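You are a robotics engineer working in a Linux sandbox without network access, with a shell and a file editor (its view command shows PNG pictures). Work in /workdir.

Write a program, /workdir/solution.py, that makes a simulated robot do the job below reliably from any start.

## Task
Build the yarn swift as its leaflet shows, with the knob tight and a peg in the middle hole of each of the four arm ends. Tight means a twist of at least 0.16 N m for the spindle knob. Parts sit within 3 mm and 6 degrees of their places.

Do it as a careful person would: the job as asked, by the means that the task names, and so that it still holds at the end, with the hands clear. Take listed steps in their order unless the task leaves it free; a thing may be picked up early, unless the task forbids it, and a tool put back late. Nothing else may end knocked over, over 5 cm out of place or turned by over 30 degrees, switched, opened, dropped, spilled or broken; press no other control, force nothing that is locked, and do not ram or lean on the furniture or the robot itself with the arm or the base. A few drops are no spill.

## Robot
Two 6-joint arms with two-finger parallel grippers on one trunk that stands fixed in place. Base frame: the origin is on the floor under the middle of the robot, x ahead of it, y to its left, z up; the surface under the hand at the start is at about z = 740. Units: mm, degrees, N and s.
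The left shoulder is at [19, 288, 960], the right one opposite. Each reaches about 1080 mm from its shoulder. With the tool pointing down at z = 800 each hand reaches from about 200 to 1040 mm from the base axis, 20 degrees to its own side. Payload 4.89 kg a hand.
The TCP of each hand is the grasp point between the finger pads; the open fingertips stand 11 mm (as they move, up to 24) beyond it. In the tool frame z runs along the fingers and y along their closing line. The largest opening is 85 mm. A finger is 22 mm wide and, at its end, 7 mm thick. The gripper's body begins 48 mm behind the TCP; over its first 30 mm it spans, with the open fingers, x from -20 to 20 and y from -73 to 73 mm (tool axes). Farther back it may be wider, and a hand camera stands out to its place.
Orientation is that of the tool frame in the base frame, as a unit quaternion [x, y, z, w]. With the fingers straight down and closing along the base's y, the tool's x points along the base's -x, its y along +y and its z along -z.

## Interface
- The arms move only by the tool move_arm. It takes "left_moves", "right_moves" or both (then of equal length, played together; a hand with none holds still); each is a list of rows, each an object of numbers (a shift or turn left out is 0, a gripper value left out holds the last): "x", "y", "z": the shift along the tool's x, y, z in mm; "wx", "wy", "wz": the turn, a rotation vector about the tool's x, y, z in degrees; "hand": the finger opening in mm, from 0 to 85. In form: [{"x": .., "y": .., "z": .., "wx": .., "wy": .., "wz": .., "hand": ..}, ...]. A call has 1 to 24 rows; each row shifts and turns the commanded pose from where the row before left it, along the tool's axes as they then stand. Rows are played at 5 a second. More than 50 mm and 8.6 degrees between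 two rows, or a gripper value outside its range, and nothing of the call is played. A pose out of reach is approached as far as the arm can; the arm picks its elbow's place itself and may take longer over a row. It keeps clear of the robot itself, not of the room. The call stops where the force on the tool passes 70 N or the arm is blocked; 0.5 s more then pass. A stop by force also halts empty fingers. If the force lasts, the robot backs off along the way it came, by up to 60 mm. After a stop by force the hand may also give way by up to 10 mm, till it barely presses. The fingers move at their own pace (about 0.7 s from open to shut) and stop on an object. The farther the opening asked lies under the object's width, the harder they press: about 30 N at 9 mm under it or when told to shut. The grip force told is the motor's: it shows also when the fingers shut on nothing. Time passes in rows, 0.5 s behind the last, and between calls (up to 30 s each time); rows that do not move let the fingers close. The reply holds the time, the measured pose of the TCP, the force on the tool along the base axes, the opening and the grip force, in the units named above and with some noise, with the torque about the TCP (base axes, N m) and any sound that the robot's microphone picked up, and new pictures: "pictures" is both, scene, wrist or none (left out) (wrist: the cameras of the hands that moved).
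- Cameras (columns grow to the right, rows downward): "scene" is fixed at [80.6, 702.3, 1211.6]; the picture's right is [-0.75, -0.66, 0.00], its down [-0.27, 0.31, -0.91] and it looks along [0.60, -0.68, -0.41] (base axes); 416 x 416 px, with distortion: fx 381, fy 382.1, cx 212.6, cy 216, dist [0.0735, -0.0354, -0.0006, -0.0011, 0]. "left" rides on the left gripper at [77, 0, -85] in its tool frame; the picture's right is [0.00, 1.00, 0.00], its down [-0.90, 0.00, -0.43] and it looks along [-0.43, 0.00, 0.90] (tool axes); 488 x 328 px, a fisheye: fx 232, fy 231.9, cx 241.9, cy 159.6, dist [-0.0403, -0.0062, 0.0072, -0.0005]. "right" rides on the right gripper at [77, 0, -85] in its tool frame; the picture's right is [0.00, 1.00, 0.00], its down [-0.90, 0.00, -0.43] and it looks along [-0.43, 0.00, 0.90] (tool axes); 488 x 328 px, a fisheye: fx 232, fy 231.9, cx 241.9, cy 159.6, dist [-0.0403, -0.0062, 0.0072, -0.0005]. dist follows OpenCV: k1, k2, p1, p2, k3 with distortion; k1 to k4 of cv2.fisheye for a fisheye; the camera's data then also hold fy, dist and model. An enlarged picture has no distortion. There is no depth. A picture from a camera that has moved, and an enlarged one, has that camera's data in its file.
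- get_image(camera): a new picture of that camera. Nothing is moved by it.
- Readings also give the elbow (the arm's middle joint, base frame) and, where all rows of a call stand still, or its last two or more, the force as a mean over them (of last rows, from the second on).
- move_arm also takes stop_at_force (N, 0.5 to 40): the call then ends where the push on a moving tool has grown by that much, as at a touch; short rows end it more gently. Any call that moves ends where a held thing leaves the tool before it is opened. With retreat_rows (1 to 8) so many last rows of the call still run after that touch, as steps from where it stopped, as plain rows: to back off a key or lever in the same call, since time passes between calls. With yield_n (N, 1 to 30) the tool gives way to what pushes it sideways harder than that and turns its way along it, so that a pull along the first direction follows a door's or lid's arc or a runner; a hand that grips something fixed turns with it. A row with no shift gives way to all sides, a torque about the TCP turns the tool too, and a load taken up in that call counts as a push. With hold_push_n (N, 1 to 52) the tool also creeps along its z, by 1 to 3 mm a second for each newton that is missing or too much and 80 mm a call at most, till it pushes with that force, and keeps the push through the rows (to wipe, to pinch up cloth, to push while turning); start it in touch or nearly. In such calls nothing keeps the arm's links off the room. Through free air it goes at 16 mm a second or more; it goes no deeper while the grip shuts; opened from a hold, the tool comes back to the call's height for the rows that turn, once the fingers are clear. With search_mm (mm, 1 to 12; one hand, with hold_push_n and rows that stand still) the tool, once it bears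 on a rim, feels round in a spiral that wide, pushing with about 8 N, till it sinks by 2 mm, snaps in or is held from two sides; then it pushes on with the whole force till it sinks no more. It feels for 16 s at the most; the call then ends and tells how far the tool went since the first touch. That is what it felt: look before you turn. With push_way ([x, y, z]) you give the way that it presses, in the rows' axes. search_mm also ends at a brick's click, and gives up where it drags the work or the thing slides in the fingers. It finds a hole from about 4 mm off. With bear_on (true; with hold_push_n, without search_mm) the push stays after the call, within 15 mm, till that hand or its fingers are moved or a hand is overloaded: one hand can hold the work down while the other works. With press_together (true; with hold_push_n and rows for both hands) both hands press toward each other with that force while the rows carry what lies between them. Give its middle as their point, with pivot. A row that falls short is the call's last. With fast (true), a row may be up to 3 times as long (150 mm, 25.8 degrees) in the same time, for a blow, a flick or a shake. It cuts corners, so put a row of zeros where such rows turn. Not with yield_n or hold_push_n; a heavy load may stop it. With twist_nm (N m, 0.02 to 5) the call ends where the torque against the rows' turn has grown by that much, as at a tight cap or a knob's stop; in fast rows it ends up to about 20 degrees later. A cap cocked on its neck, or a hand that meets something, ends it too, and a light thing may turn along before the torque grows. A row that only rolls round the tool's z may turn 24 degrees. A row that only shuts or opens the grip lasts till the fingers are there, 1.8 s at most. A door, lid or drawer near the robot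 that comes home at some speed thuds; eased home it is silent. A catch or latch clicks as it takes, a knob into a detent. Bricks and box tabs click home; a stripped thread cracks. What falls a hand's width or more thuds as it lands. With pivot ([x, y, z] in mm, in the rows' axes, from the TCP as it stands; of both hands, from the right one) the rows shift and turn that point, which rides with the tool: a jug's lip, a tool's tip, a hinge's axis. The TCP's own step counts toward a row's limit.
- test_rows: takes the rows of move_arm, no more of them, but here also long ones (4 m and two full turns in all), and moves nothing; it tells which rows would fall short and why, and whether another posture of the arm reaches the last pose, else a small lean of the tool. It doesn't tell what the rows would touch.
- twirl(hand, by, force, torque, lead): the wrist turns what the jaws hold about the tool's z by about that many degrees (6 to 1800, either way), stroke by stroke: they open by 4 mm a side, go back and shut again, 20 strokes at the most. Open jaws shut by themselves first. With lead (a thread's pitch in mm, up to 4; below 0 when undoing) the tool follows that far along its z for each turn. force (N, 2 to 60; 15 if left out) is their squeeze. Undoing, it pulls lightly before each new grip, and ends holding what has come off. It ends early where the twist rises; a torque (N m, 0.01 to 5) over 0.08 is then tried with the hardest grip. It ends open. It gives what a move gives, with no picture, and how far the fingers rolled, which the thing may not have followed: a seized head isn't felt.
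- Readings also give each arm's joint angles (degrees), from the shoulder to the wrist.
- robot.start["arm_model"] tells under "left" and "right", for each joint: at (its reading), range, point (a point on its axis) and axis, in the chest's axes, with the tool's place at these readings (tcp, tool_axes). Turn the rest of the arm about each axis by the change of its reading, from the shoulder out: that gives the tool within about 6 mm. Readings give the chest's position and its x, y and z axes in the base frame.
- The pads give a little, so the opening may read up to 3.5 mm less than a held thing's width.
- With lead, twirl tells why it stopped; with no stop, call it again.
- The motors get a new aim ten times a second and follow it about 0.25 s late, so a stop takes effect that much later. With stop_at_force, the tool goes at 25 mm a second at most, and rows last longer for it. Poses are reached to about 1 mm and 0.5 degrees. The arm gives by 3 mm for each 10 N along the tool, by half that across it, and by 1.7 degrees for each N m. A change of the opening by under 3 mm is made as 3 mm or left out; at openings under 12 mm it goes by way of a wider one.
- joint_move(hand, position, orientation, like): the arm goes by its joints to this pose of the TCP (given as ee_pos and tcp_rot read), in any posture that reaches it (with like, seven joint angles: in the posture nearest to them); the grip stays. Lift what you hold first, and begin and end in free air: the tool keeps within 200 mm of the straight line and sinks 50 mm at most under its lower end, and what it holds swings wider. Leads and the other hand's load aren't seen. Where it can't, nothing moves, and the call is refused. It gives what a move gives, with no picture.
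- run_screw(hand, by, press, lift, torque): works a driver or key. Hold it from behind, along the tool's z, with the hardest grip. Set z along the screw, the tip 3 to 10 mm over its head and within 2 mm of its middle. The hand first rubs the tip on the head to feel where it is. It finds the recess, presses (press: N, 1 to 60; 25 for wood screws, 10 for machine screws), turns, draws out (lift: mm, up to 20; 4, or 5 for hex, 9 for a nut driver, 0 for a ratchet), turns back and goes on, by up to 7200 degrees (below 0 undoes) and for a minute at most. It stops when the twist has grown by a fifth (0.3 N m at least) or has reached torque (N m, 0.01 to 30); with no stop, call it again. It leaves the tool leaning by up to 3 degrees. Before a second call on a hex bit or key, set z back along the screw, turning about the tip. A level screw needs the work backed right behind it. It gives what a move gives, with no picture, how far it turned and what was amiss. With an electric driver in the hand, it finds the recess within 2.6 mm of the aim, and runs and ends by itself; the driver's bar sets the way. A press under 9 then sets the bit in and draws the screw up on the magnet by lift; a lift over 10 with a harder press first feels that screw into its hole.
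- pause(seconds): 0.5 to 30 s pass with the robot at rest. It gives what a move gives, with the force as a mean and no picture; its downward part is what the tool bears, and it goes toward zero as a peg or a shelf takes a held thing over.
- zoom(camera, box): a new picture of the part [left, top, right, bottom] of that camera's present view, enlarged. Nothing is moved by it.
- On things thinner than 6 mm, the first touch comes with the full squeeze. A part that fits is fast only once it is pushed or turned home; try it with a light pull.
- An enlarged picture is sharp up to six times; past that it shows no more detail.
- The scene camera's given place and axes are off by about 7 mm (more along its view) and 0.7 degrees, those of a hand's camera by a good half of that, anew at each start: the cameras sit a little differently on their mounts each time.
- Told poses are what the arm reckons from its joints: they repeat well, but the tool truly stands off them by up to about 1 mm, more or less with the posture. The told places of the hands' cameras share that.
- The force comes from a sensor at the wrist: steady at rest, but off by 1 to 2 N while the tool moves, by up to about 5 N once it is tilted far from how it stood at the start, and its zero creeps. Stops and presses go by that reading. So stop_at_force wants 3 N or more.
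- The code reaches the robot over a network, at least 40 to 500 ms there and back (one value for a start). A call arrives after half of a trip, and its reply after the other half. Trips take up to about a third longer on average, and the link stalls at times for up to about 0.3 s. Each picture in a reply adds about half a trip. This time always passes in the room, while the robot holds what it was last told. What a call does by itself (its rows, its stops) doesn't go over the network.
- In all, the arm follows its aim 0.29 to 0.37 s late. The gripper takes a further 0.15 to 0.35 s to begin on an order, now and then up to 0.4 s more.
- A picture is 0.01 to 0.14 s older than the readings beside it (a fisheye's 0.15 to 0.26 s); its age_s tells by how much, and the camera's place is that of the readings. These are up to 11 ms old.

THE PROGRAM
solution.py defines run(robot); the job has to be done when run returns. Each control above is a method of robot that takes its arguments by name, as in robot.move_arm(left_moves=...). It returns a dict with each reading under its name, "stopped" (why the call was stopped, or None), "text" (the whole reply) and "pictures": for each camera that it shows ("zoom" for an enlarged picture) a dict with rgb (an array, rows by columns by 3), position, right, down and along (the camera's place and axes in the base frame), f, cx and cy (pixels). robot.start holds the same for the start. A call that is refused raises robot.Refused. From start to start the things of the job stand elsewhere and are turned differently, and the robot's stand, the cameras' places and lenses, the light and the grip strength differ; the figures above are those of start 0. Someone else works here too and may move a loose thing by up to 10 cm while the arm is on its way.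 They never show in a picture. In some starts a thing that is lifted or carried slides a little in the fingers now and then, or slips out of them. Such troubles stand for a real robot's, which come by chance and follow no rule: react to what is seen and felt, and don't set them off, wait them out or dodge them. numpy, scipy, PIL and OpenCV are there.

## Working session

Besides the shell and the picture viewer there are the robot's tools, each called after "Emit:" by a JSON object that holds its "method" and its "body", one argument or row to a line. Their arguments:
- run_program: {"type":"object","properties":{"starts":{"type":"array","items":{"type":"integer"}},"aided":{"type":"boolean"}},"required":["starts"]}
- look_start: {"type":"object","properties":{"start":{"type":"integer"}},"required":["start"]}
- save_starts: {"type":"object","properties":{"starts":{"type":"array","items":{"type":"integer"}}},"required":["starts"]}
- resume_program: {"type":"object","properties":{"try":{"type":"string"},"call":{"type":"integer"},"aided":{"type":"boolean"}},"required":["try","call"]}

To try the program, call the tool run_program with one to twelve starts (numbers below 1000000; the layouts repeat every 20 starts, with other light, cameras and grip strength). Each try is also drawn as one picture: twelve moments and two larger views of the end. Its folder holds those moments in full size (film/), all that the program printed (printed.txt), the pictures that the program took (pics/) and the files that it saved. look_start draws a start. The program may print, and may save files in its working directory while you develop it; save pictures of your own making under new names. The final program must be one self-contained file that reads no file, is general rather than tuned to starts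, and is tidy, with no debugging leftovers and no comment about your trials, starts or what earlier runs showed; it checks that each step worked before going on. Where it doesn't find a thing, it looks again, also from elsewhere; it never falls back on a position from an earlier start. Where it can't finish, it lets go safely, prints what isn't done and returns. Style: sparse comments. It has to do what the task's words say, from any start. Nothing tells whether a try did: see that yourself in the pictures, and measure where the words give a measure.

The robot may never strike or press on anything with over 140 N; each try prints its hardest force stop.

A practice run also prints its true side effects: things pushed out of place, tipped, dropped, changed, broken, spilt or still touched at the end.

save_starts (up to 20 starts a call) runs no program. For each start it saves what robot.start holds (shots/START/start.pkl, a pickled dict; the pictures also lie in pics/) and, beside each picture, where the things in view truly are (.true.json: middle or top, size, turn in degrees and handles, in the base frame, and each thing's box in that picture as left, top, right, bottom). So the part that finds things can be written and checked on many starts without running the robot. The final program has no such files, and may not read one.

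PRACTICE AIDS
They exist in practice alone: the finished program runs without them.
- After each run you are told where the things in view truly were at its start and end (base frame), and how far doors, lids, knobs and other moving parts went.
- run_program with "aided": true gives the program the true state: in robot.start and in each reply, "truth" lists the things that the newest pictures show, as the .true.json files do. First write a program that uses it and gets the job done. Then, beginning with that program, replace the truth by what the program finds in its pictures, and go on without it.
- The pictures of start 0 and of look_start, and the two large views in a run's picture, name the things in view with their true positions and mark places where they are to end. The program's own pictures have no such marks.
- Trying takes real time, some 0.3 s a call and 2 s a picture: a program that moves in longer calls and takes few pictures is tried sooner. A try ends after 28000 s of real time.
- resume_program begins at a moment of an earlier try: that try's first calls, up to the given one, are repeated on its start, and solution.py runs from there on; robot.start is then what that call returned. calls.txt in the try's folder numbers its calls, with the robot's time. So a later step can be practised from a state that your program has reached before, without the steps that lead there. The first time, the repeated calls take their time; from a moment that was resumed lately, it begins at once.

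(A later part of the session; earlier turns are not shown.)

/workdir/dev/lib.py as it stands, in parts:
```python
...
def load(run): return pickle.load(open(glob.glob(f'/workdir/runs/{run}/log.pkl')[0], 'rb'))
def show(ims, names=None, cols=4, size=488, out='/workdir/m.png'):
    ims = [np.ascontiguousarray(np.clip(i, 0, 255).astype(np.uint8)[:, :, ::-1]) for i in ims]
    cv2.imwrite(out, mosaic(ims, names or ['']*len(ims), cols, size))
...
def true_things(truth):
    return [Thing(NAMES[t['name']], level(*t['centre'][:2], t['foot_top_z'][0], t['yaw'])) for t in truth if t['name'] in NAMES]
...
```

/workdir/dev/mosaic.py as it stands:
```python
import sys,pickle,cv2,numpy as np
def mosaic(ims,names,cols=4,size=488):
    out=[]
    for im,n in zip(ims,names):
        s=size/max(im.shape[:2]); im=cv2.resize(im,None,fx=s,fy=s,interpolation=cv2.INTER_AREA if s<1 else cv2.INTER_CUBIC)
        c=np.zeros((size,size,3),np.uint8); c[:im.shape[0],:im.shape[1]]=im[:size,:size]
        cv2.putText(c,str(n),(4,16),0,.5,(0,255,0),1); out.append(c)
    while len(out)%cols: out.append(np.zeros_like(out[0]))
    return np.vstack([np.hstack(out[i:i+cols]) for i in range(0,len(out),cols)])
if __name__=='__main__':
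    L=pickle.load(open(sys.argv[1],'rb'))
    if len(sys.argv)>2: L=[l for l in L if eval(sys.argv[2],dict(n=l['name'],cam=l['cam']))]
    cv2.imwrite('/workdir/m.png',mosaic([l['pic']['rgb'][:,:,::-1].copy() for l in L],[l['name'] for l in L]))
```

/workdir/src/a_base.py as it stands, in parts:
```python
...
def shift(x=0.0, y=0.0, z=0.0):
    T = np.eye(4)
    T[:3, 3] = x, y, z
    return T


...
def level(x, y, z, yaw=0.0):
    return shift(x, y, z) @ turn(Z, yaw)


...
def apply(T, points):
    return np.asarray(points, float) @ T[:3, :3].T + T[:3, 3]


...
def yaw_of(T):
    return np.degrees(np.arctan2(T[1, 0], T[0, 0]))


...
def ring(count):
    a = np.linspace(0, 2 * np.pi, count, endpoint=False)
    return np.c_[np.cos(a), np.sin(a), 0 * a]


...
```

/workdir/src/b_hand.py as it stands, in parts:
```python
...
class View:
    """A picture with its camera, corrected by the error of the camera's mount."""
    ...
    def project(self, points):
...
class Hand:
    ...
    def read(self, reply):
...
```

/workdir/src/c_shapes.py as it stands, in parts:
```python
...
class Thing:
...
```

View /workdir/m.png

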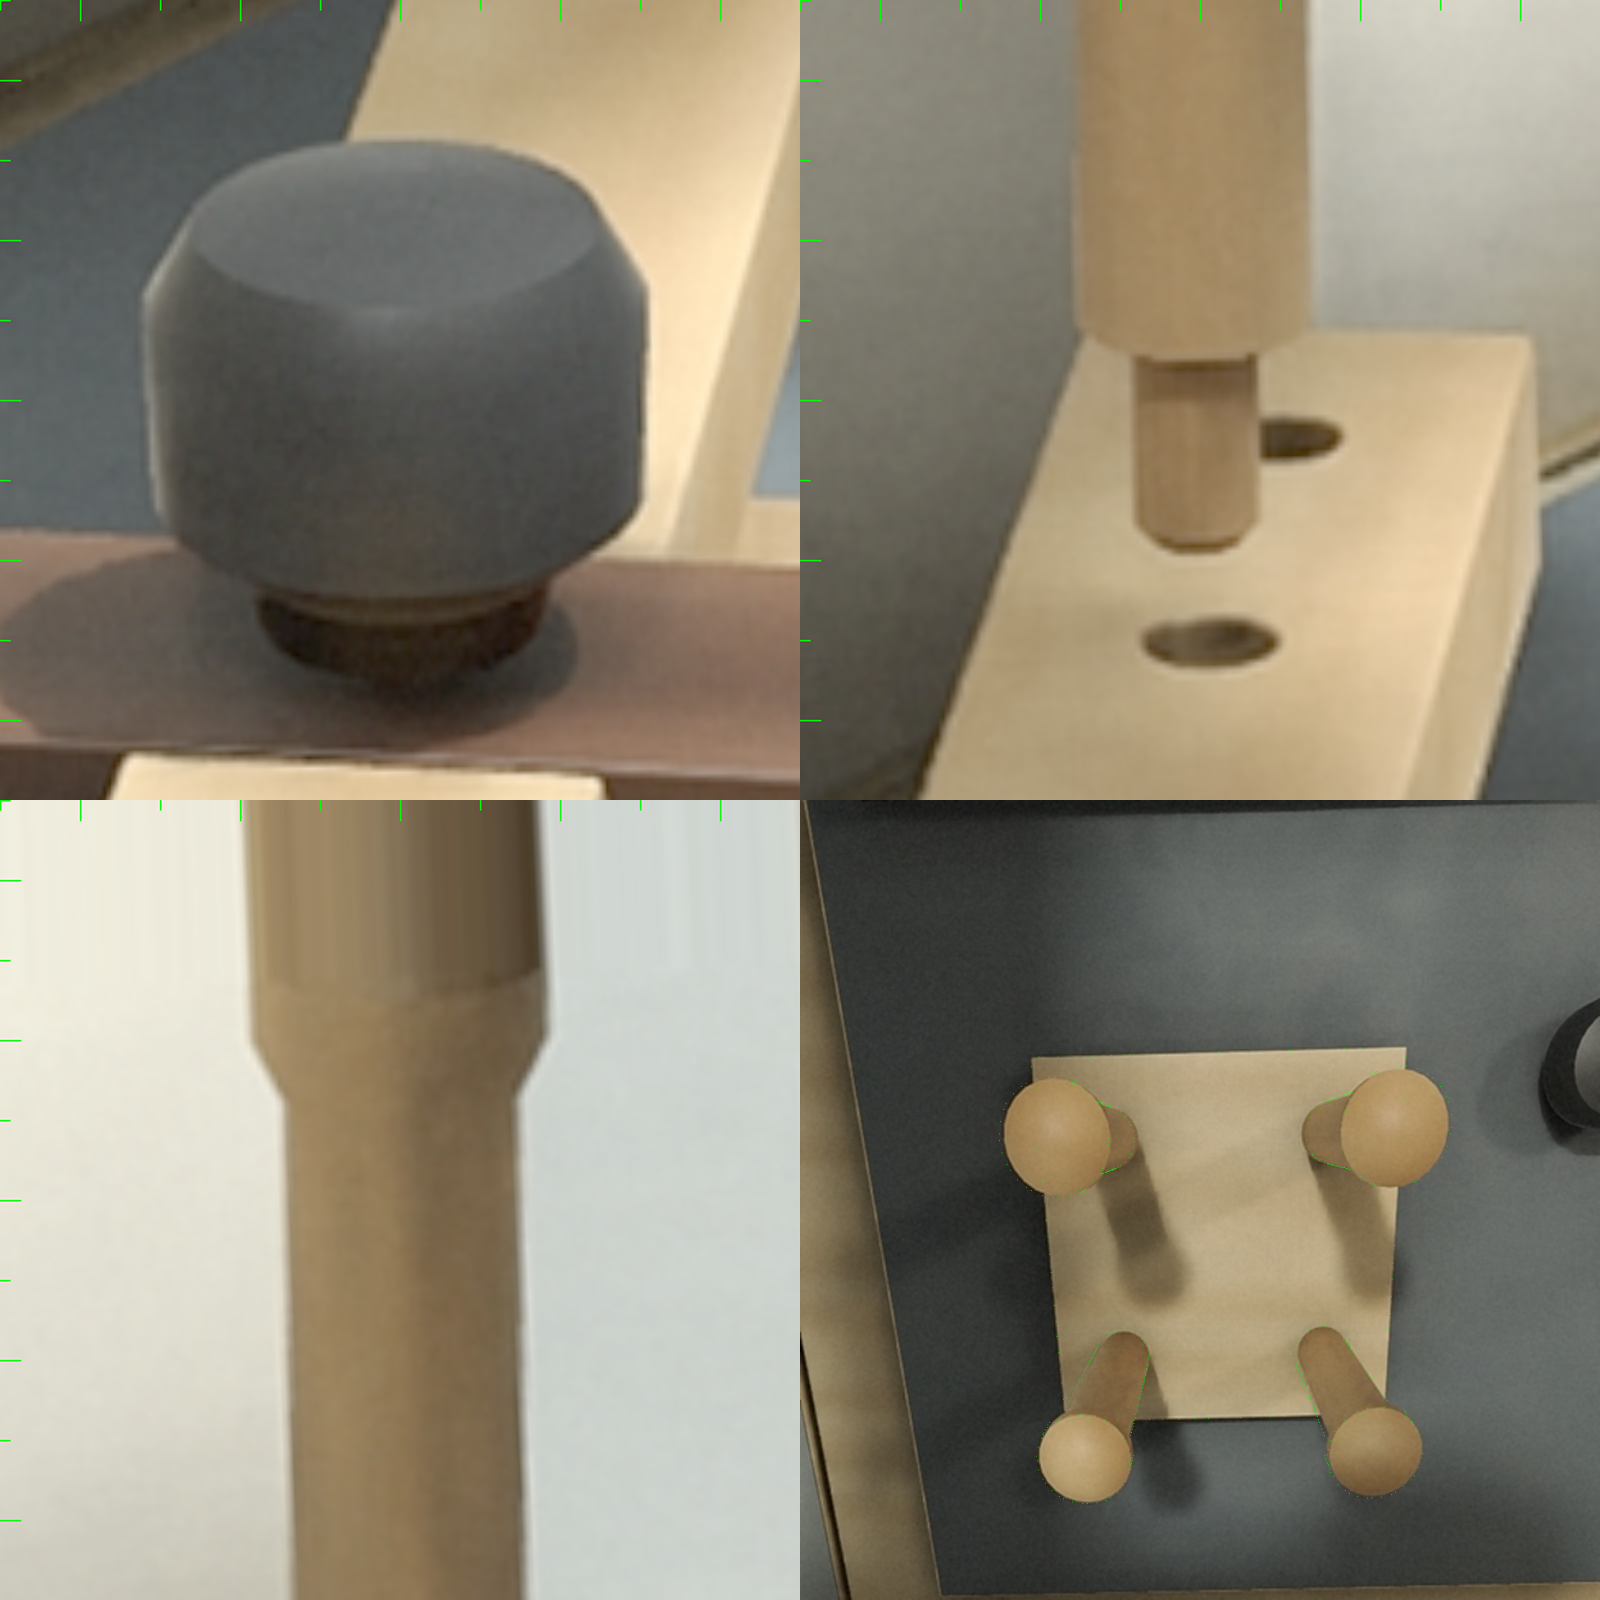

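```bash
cd /workdir; cat > /tmp/t3.py <<'EOF'
exec(open('/workdir/dev/lib.py').read())
M = pickle.load(open('/workdir/dev/mount.pkl','rb'))
K = []; P = []
for run in sorted(glob.glob('/workdir/runs/022_*')):
    L = pickle.load(open(run+'/log.pkl','rb')); th = true_things(L[0]['truth']); m = M[run.split('/')[-1],'right']
    for l in L:
        if l['cam'] != 'zoom': continue
        v = View(l['pic'], m)
        if l['name'] == 'spindle knob':
            k, q = fit([t for t in th if t.kind=='knob'][0], [v], (3,3,0,0,0,0)); K.append((v,k))
        if l['name'] == 'pegs':
            pegs = [t for t in th if t.kind=='peg']; c = np.mean([p.pose[:3,3] for p in pegs],0)
            st, q = fit(Thing('stand', level(*c[:2], 751, yaw_of(pegs[0].pose)+90)), [v], (5,5,0,0,0,3), pegs)
            for a,b in product((-30,30),repeat=2): P.append((v, Thing('peg', st.pose @ shift(a,b,2))))
def rz(items, rs, zs, arc=None):
    out = np.zeros((len(zs), len(rs)))
    for v, t in items:
        g = cv2.GaussianBlur(v.rgb, (0,0), 1); gm = np.sqrt((cv2.Sobel(g,-1,1,0)**2+cv2.Sobel(g,-1,0,1)**2).sum(2))/(g.mean(2)+12); gm = gm/(gm+.3)
        pts = ring(60)[None,None]*rs[None,:,None,None] + zs[:,None,None,None]*Z
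        uv = v.project(apply(t.pose, pts)); out += map_coordinates(gm, [uv[...,1],uv[...,0]], order=1).mean(2)
    out = (out-out.min())/np.ptp(out)*255
    from scipy.ndimage import maximum_filter
    for i,j in np.argwhere((out==maximum_filter(out,9))&(out>90)): print('  peak r %.2f z %.2f  %d'%(rs[j],zs[i],out[i,j]))
    return np.dstack([out[::-1]]*3)
ims = [rz(K, np.arange(10,19,.1), np.arange(0,32,.25))]; print()
ims += [rz(P, np.arange(5,12,.1), np.arange(95,120,.25))]; print()
ims += [rz(P, np.arange(5,12,.1), np.arange(5,25,.25))]
L = load('017_start0'); ims += [255*(l['pic']['rgb']/255)**.7 for l in L if l['name']=='peg hover2_z'][:1]
show(ims, size=400)
EOF
python3 /tmp/t3.py
```

```text
  peak r 16.10 z 17.75  234
  peak r 13.10 z 26.25  255

  peak r 9.60 z 111.25  255

  peak r 7.60 z 15.25  255
```

View /workdir/m.png

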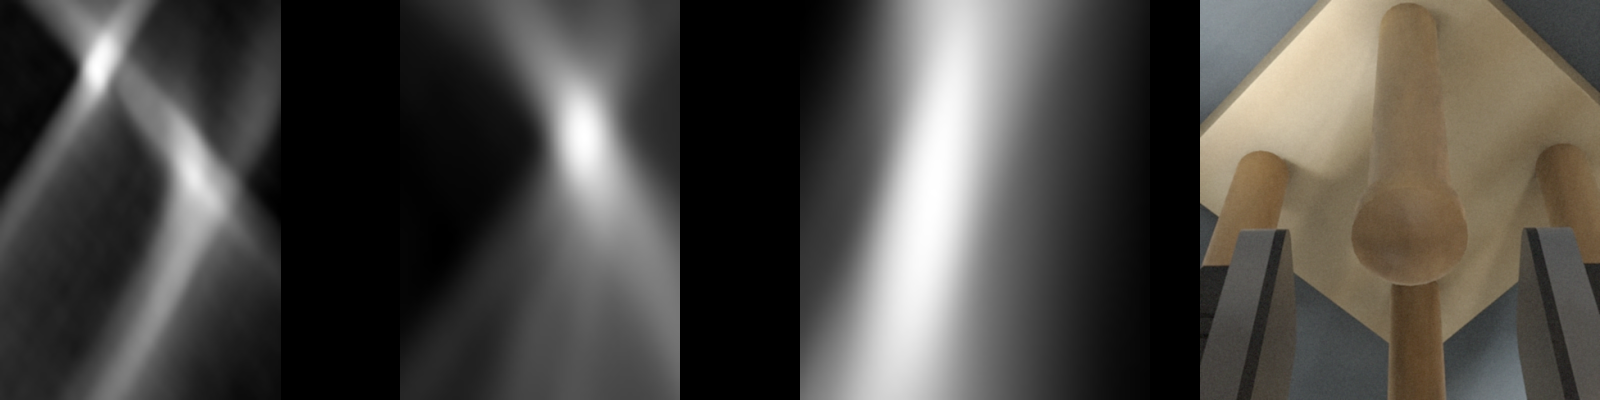

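```bash
cd /workdir; ls; ls src dev; cat src/a_base.py src/b_hand.py
```

```text
dev
layouts.txt
m.png
m_left.png
m_right.png
m_scene.png
pics
runs
shots
solution.py
src
start0
dev:
cal0.py
collect.py
exp_assemble.py
exp_knob.py
exp_peg.py
explib.py
holefit.py
lib.py
mosaic.py
mount.pkl
v0.py

src:
a_base.py
b_hand.py
c_shapes.py
d_fit.py
"""Builds the yarn swift: feet, collar, arms, knob and four pegs. Lengths in mm, angles in degrees."""
from itertools import product

import cv2
import numpy as np
from scipy.ndimage import gaussian_filter1d, map_coordinates
from scipy.optimize import least_squares
from scipy.spatial.transform import Rotation

X, Y, Z = np.eye(3)
MAT_Z = 751.0


class Trouble(Exception):
    """A step did not work out."""


# ---------------------------------------------------------------- poses (4 x 4 matrices)

def shift(x=0.0, y=0.0, z=0.0):
    T = np.eye(4)
    T[:3, 3] = x, y, z
    return T


def turn(axis, angle, about=(0, 0, 0)):
    T = np.eye(4)
    T[:3, :3] = Rotation.from_rotvec(np.asarray(axis, float) * angle, degrees=True).as_matrix()
    T[:3, 3] = about - T[:3, :3] @ about
    return T


def level(x, y, z, yaw=0.0):
    return shift(x, y, z) @ turn(Z, yaw)


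def nudge(d):
    return shift(*d[:3]) @ turn(d[3:], 1.0)


def inv(T):
    return np.linalg.inv(T)


def apply(T, points):
    return np.asarray(points, float) @ T[:3, :3].T + T[:3, 3]


def rotvec(T):
    return Rotation.from_matrix(T[:3, :3]).as_rotvec(degrees=True)


def yaw_of(T):
    return np.degrees(np.arctan2(T[1, 0], T[0, 0]))


def lean_of(T):
    return np.degrees(np.arccos(np.clip(T[2, 2], -1, 1)))


def wrap(angle, period=360):
    return (angle + period / 2) % period - period / 2


def norm(v):
    return np.linalg.norm(v, axis=-1)


def unit(v):
    return v / np.maximum(norm(v), 1e-9)[..., None]


def ring(count):
    a = np.linspace(0, 2 * np.pi, count, endpoint=False)
    return np.c_[np.cos(a), np.sin(a), 0 * a]


DOWN = turn(Y, 180)


# ---------------------------------------------------------------- cameras

class View:
    """A picture with its camera, corrected by the error of the camera's mount."""

    def __init__(self, picture, mount=np.zeros(6), tool=None):
        self.picture, self.tool = picture, tool
        self.rgb = picture['rgb'].astype(np.float32)
        self.told = np.eye(4)
        self.told[:3] = np.c_[picture['right'], picture['down'], picture['along'], picture['position']]
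        self.correct(mount)

    def correct(self, mount):
        self.pose = self.told @ nudge(mount)
        self.eye = self.pose[:3, 3]
        return self

    def project(self, points):
        pic = self.picture
        c = (np.asarray(points, float) - self.eye) @ self.pose[:3, :3]
        r = np.maximum(np.hypot(c[..., 0], c[..., 1]), 1e-9)
        k = pic.get('dist')
        if pic.get('model') == 'fisheye':
            t = np.minimum(np.arctan2(r, c[..., 2]), 1.4)
            bent = t * (1 + k[0] * t**2 + k[1] * t**4 + k[2] * t**6 + k[3] * t**8)
        else:
            bent = t = np.minimum(r / np.maximum(c[..., 2], 1e-9), 1.2 if k is not None else 20)
            if k is not None:
                bent = t * (1 + k[0] * t**2 + k[1] * t**4)
        return c[..., :2] * (bent / r)[..., None] * [pic['f'], pic.get('fy', pic['f'])] + [pic['cx'], pic['cy']]

    def sample(self, uv):
        flat = uv.reshape(len(uv), -1, 2).astype(np.float32)
        colours = cv2.remap(self.rgb, flat[..., 0], flat[..., 1], cv2.INTER_LINEAR, borderMode=cv2.BORDER_REPLICATE)
        return colours.reshape(*uv.shape[:-1], 3)


# ---------------------------------------------------------------- hands

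def posture(side, T):
    """How far the arm is stretched at this tool pose (817 is straight), and the angle of its last joint."""
    sign = 1 if side == 'left' else -1
    wrist = T[:3, 3] - 242 * T[:3, 2] - [60, 420 * sign, 960]
    swing = np.arctan2(wrist[1], wrist[0]) + sign * np.arcsin(min(1, 134 / norm(wrist[:2])))
    out = np.array([np.cos(swing), np.sin(swing), 0])
    link = -unit(np.cross(np.cross(Z, out), T[:3, 2]))
    end = wrist - 100 * link
    return np.hypot(end @ out, end[2]), sign * np.degrees(np.arctan2(-T[:3, 1] @ link, -T[:3, 0] @ link))


class Hand:
    def __init__(self, robot, side):
        self.robot, self.side = robot, side
        self.mount = np.zeros(6)
        self.lens = View(robot.start['pictures'][side])
        self.read(robot.start)
        self.camera = inv(self.pose) @ self.lens.told
        self.aim = self.pose

    def read(self, reply):
        def value(name):
            return np.array(reply[f'{self.side}_{name}'], float)
        self.pose = shift(*value('ee_pos'))
        self.pose[:3, :3] = Rotation.from_quat(value('tcp_rot')).as_matrix()
        self.force = value('mean force' if f'{self.side}_mean force' in reply else 'contact_force')
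        self.moment, self.width = value('moment'), float(value('width'))
        self.roll = value('joint angles')[6]
        self.stopped = reply['stopped']

    def send(self, rows, **options):
        self.read(self.robot.move_arm(**{f'{self.side}_moves': rows}, **options))
        if self.stopped or 'hold_push_n' in options:
            self.aim = self.pose
        return not self.stopped

    def follow(self, poses, opening=None, settle=0, **options):
        rows = []
        for T in poses:
            step = inv(self.aim) @ T
            rows.append(dict(zip(('x', 'y', 'z', 'wx', 'wy', 'wz'), map(float, (*step[:3, 3], *rotvec(step))))))
            self.aim = T
        rows += [dict(z=0.0) for _ in range(settle)]
        if opening is not None:
            rows[0]['hand'] = float(opening)
        return all(self.send(rows[i:i + 24], **options) for i in range(0, len(rows), 24))

    def line(self, start, goal, step=45.0, turn_step=8.0):
        """Poses on the straight way, turning the way round that the last joint allows."""
        spin = rotvec(inv(start) @ goal)
        rolled = posture(self.side, start)[1] + spin[2] * (-1 if self.side == 'left' else 1)
        if abs(rolled - posture(self.side, goal)[1]) > 180:
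            spin = spin - 360 * unit(spin)
        way = goal[:3, 3] - start[:3, 3]
        count = int(np.ceil(max(1, norm(way) / step, norm(spin) / turn_step)))
        return [shift(*way * k / count) @ start @ turn(spin, k / count) for k in range(1, count + 1)]

    def move(self, *goals, step=45.0, **options):
        poses = [self.aim]
        for goal in goals:
            poses += self.line(poses[-1], goal, step)
        return self.follow(poses[1:], **options)

    def grip(self, opening):
        self.send([dict(hand=float(opening))])

    def look(self):
        return View(self.robot.get_image(camera=self.side)['pictures'][self.side], self.mount, self.pose)

    def zoom(self, points, margin=8.0):
        """An enlarged picture of these points."""
        self.lens.told = self.pose @ self.camera
        uv = self.lens.correct(self.mount).project(points)
        height, width = self.lens.rgb.shape[:2]
        half = min(max(np.ptp(uv, axis=0).max() / 2 + margin, 32), height / 2)
        u, v = np.clip((uv.min(0) + uv.max(0)) / 2, half, [width - half, height - half])
        box = [int(u - half), int(v - half), int(u + half), int(v + half)]
        return View(self.robot.zoom(camera=self.side, box=box)['pictures']['zoom'], self.mount, self.pose)
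```

```bash
cd /workdir; cat src/c_shapes.py src/d_fit.py; cat dev/lib.py; cat /tmp/t.py
```

```text
# ---------------------------------------------------------------- shapes (origin at the bottom middle, x along a bar)

def stroke(a, b, piece=16.0):
    """A straight edge, cut into pieces of five points."""
    count = int(np.ceil(norm(np.subtract(b, a)) / piece))
    along = (np.arange(count)[:, None] + np.linspace(0.15, 0.85, 5)) / count
    return a + along[..., None] * np.subtract(b, a)


def circle(x, y, z, radius):
    count = 12 if radius < 10 else 20
    return ring(5 * count).reshape(count, 5, 3) * radius + [x, y, z]


class Shape:
    """Solids for clearance and sight lines, and edges to look for in pictures."""

    def __init__(self, solids, edges=(), profile=()):
        self.solids = np.array(solids, float)
        self.edges, self.profile = list(edges), profile

    def gap(self, points):
        middle, half, corner = self.solids[:, :3], self.solids[:, 3:6], self.solids[:, 6]
        q = np.abs(points[..., None, :] - middle) - half
        flat = q[..., :2] + corner[:, None]
        side = norm(np.maximum(flat, 0)) + np.minimum(flat.max(-1), 0) - corner
        return (np.hypot(np.maximum(side, 0), np.maximum(q[..., 2], 0))
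                + np.minimum(np.maximum(side, q[..., 2]), 0)).min(-1)

    def outline(self, eye):
        edges = list(self.edges)
        toward = unit(eye * [1, 1, 0])
        for (r0, z0), (r1, z1) in zip(self.profile, self.profile[1:]):
            cos = (r0 + (r1 - r0) * (eye[2] - z0) / (z1 - z0 + 1e-9)) / max(norm(eye[:2]), 1e-9)
            for sign in (-1, 1) if abs(cos) < 0.9 and z1 - z0 > 3 else ():
                d = cos * toward + sign * np.sqrt(1 - cos**2) * np.cross(Z, toward)
                edges.append(stroke(r0 * d + z0 * Z, r1 * d + z1 * Z, 8.0))
        return np.concatenate(edges)

    def surface(self, spacing=10.0):
        points = []
        for *middle, hx, hy, hz, corner in self.solids:
            x, y, z = (np.linspace(-h, h, int(2 * h / spacing) + 2) for h in (hx, hy, hz))
            rim = ring(8)[:, :2] * corner if corner else [*product(x, (-hy, hy)), *product((-hx, hx), y)]
            points += [np.add(middle, (*p, h)) for p in rim for h in z]
        return np.array(points)


def block(x0, x1, y0, y1, z0, z1):
    return [(x0 + x1) / 2, (y0 + y1) / 2, (z0 + z1) / 2, (x1 - x0) / 2, (y1 - y0) / 2, (z1 - z0) / 2, 0]


def rod(radius, z0, z1):
    return [0, 0, (z0 + z1) / 2, radius, radius, (z1 - z0) / 2, radius]


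def prism(section, width):
    """Edges of a body with this section in x and z."""
    edges = []
    for (x0, z0), (x1, z1) in zip(section, section[1:] + section[:1]):
        edges.append(stroke((x0, -width / 2, z0), (x0, width / 2, z0)))
        edges += [stroke((x0, y, z0), (x1, y, z1)) for y in (-width / 2, width / 2) if z0 == z1]
    return edges


def bar(length, width, height, notch_up, holes, more=()):
    a, b, mid = length / 2, width / 2, height / 2
    flat, cut = (0, height) if notch_up else (height, 0)
    n = b + 0.2
    section = [(-a, flat), (a, flat), (a, cut), (n, cut), (n, mid), (-n, mid), (-n, cut), (-a, cut)]
    solids = [block(-a, -n, -b, b, 0, height), block(n, a, -b, b, 0, height), block(-a, a, -b, b, *sorted((flat, mid)))]
    rims = [circle(x, 0, mid if notch_up and x == 0 else height, HOLE) for x in holes]
    return Shape(solids + list(more), prism(section, width) + rims)


def turned(profile, rims):
    solids = [rod(min(r0, r1), z0, z1) for (r0, z0), (r1, z1) in zip(profile, profile[1:]) if z1 > z0]
    return Shape(solids, [circle(0, 0, z, r) for r, z in rims], profile)


HOLE = 4.25
ARM_HOLES = (-180, -145, -110, 0, 110, 145, 180)
SHAPES = {
    'spindle foot': bar(260, 40, 18, True, (), [rod(4, 9, 78)]),
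    'cross foot': bar(260, 40, 18, False, (0,)),
    'collar': turned([(16, 0), (16, 30)], [(16, 0), (16, 30), (HOLE, 30)]),
    'pale arm': bar(400, 30, 16, True, ARM_HOLES),
    'dark arm': bar(400, 30, 16, False, ARM_HOLES),
    'knob': turned([(10, 0), (10, 6), (16, 6), (16, 21), (13, 26)], [(16, 6), (16, 21), (13, 26)]),
    'peg': turned([(4, 0), (4, 14), (8, 14), (8, 100), (9.5, 104), (9.5, 115)], [(4, 0), (8, 14), (9.5, 115)]),
    'stand': Shape([block(-50, 50, -50, 50, 0, 16)], prism([(-50, 0), (50, 0), (50, 16), (-50, 16)], 100)),
}


class Thing:
    def __init__(self, kind, pose, shape=None):
        self.kind, self.pose, self.shape = kind, pose, shape or SHAPES[kind]

    def at(self, pose):
        return Thing(self.kind, pose, self.shape)

    def gap(self, points):
        return self.shape.gap(apply(inv(self.pose), points))


def gripper(opening):
    """The hand with its camera, in the tool frame."""
    w = opening / 2
    tip = 24 - 13 * (opening / 85)**3
    solids = [block(-20, 20, -62 - opening / 8, 62 + opening / 8, -78, -48), block(-45, 45, -45, 45, -240, -78),
              block(45, 100, -20, 20, -115, -68)]
    for sign in (-1, 1):
        solids += [block(-11, 11, *sorted((sign * w, sign * (w + 11))), tip - 30, tip),
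                   block(-15, 15, *sorted((sign * w, sign * (w + 26))), tip - 48, tip - 30),
                   block(-19, 19, *sorted((sign * (w + 2), sign * (w / 2 + 50))), -48, tip - 48)]
    return Shape(solids)


# ---------------------------------------------------------------- fitting a shape to pictures

def hidden(view, points, things):
    rays = unit(view.eye - points)[:, None] * np.r_[1.5:20:1.5, 20:260:5][:, None]
    ahead = norm(rays) < norm(view.eye - points)[:, None] - 35
    covered = np.zeros(len(points), bool)
    for thing in things:
        covered |= ((thing.gap(points[:, None] + rays) < -0.15) & ahead).any(1)
    return covered


def edge_responses(view, thing, others, spread):
    """For each visible piece of edge: the contrast across it, and how it moves in the picture with the pose."""
    local = thing.shape.outline(apply(inv(thing.pose), view.eye))
    points = apply(thing.pose, local)
    uv = view.project(points)
    inside = ((uv > 3) & (uv < np.subtract(view.rgb.shape[1::-1], 4))).all((1, 2)) & (norm(uv[:, 4] - uv[:, 0]) > 1)
    inside[inside] = ~hidden(view, points[inside, 2], [thing, *others])
    local, uv = local[inside], uv[inside]
    if not len(uv):
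        return np.zeros((0, 2 * SCAN + 1)), np.zeros((0, 6)), np.zeros(0), uv[:, 2]
    across = unit(np.gradient(uv, axis=1))[..., ::-1] * [1, -1]
    motion = np.stack([((view.project(apply(thing.pose @ nudge(0.1 * d), local[:, 2])) - uv[:, 2]) * across[:, 2]).sum(1)
                       for d in np.eye(6)], 1) / 0.1
    step = max(0.25, np.percentile(np.abs(motion) @ spread, 90) / SCAN)
    offsets = np.arange(-SCAN, SCAN + 1) * step
    scan = uv[:, :, None] + across[:, :, None] * offsets[:, None]
    colours = view.sample(scan).mean(1)
    blur = max(0.9 / step, 0.8)
    slope = gaussian_filter1d(colours, blur, axis=1, order=1) - gaussian_filter1d(colours, 4 * blur, axis=1, order=1)
    brightness = gaussian_filter1d(colours.mean(2), 6 * blur, axis=1) + 12
    scale = view.picture['f'] / norm(apply(thing.pose, local[:, 2]) - view.eye)
    return norm(slope) * blur / brightness, motion / step, step / scale, uv[:, 2]


SCAN = 48


def rough_step(response, motion, spread):
    """The change of pose, within the spread, that lays most edges on contrast."""
    random = np.random.default_rng(0)
    tries = random.uniform(-1, 1, (6000, 6)) * spread
    for scale in (0.08, 0.04, 0.015, 0.005):
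        merit = gaussian_filter1d(response**2 / (response**2 + 0.08**2), 0.6 + 25 * scale, axis=1)
        index = np.clip(np.rint(tries @ motion.T).astype(int) + SCAN, 0, 2 * SCAN)
        score = merit[np.arange(len(merit)), index].mean(1) - 0.004 * ((tries / (spread + 1e-9))**2).sum(1)
        best = tries[np.argsort(-score)[:100]]
        tries = best.repeat(30, 0) + random.normal(0, scale, (3000, 6)) * spread
    return best[0]


def fine_step(response, motion, pitch, spread, moved):
    """Least squares on the nearest contrast peaks. Also tells which pieces of edge were found."""
    offsets = np.arange(-SCAN, SCAN + 1)
    peaks = (response >= np.roll(response, 1, 1)) & (response > np.roll(response, -1, 1)) & (np.abs(offsets) < 20)
    index = np.argmax(peaks * np.sqrt(response) / (1 + (offsets / 8)**2), 1)
    a, b, c = (response[np.arange(len(index)), index + k] for k in (-1, 0, 1))
    found = offsets[index] + np.clip((a - c) / (2 * (a - 2 * b + c) - 1e-12), -1, 1)
    trust = b**2 / (b**2 + 0.04**2)
    change = np.zeros(6)
    for width in (6, 4, 3, 2):
        weight = trust / (1 + ((found - motion @ change) / width)**2)**2 / 9
        stiffness = 4 / (spread + 1e-6)**2
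        change = np.linalg.solve(motion.T * weight @ motion + np.diag(stiffness), motion.T * weight @ found - stiffness * moved)
    return change, (np.abs(found - motion @ change) < np.maximum(4.5, 0.45 / pitch)) & (b > 0.018)


def fit(thing, views, spread, others=(), least=8):
    """The thing moved so that its edges match the pictures, and the share of its edges found there.

    spread: how far it may be off, along and about its own axes.
    """
    spread = np.array(spread, float)
    moved = np.zeros(6)
    for reach in (1, 0.25, 0, 0):
        parts = [edge_responses(view, thing, others, spread * reach) for view in views]
        response, motion, pitch, _ = (np.concatenate(p) for p in zip(*parts))
        if len(response) < least:
            return thing, 0.0
        if reach:
            change = rough_step(response, motion, spread * reach)
        else:
            change, matched = fine_step(response, motion, pitch, spread, moved)
        moved += change
        thing = thing.at(thing.pose @ nudge(change))
    return thing, matched.mean()
import glob, pickle, sys
for f in sorted(glob.glob('/workdir/src/[a-f]_*.py')): exec(compile(open(f).read(), f, 'exec'))
np.set_printoptions(precision=2, suppress=True, linewidth=200)
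sys.path.insert(0, '/workdir/dev')
from mosaic import mosaic
def load(run): return pickle.load(open(glob.glob(f'/workdir/runs/{run}/log.pkl')[0], 'rb'))
def show(ims, names=None, cols=4, size=488, out='/workdir/m.png'):
    ims = [np.ascontiguousarray(np.clip(i, 0, 255).astype(np.uint8)[:, :, ::-1]) for i in ims]
    cv2.imwrite(out, mosaic(ims, names or ['']*len(ims), cols, size))
def true_pose(truth, n, k=0):
    t = [t for t in truth if t['name'] == n][k]
    return level(*t['centre'], t['yaw'])
def draw(view, things, others=(), up=1):
    im = cv2.resize(view.rgb, None, fx=up, fy=up, interpolation=cv2.INTER_CUBIC) if up != 1 else view.rgb.copy()
    im = 255*(np.clip(im, 0, 255)/255)**.75
    for t in things:
        P = apply(t.pose, t.shape.outline(apply(inv(t.pose), view.eye)))
        ok = ~hidden(view, P[:,2], [t, *others])
        for u, v in view.project(P[ok][:, ::2].reshape(-1,3)):
            u, v = int(round((u+.5)*up-.5)), int(round((v+.5)*up-.5))
            if 0 <= v < im.shape[0] and 0 <= u < im.shape[1]: im[v, u] = (0,255,0)
    return im
NAMES = {'spindle foot':'spindle foot','cross foot':'cross foot','bearing collar':'collar','pale swift arm':'pale arm','dark swift arm':'dark arm','spindle knob':'knob','swift peg':'peg'}
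def true_things(truth):
    return [Thing(NAMES[t['name']], level(*t['centre'][:2], t['foot_top_z'][0], t['yaw'])) for t in truth if t['name'] in NAMES]
def say(T): return np.r_[T[:3,3], yaw_of(T), lean_of(T)]
exec(open('/workdir/dev/lib.py').read())
import time
MOUNT = {}
for run in sorted(glob.glob('/workdir/runs/022_*')):
    L = pickle.load(open(run+'/log.pkl','rb')); truth = L[0]['truth']
    arm = [t for t in true_things(truth) if t.kind == 'pale arm'][0]
    for side, sg in (('left',1),('right',-1)):
        e = sg*np.sign(arm.pose[1,0]); obs = []; qs = []
        for l in L:
            if l['name'].startswith('cal') and l['side'] == side:
                v = View(l['pic'])
                t, q = fit(arm, [v], (12,12,6,0,0,2)); qs.append(q)
                for j, k in enumerate((110,145,180)):
                    hole = Thing('hole', t.pose @ shift(e*k,0,16), Shape([block(-9,9,-9,9,-9,0)], [circle(0,0,0,HOLE)]))
                    hh, q = fit(hole, [v], (1,1,8,0,0,0))
                    obs.append((v, j, v.project(hh.pose[:3,3]), hh.pose[:3,3].copy()))
        def res(p):
            T = arm.pose @ nudge([*p[6:8],0,0,0,p[8]])
            return np.concatenate([(v.correct(p[:6]).project(apply(T, [e*(145+(j-1)*35),0,16]))-uv)*norm(w-v.eye)/v.picture['f'] for v,j,uv,w in obs])
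        f = least_squares(res, [0]*9, loss='soft_l1', f_scale=.1)
        sc = np.mean([norm(w-v.correct(f.x[:6]*0).eye)/norm(apply(arm.pose @ nudge([*f.x[6:8],0,0,0,f.x[8]]), [e*(145+(j-1)*35),0,16])-v.correct(f.x[:6]).eye) for v,j,uv,w in obs])
        print(run[-8:], side[0], f.x, 'rms %.3f max %.2f'%(f.fun.std(), abs(f.fun).max()), 'q', np.min(qs).round(2), 'r %.2f'%(HOLE/sc))
        MOUNT[run.split('/')[-1], side] = f.x[:6]
pickle.dump(MOUNT, open('/workdir/dev/mount.pkl','wb'))
```

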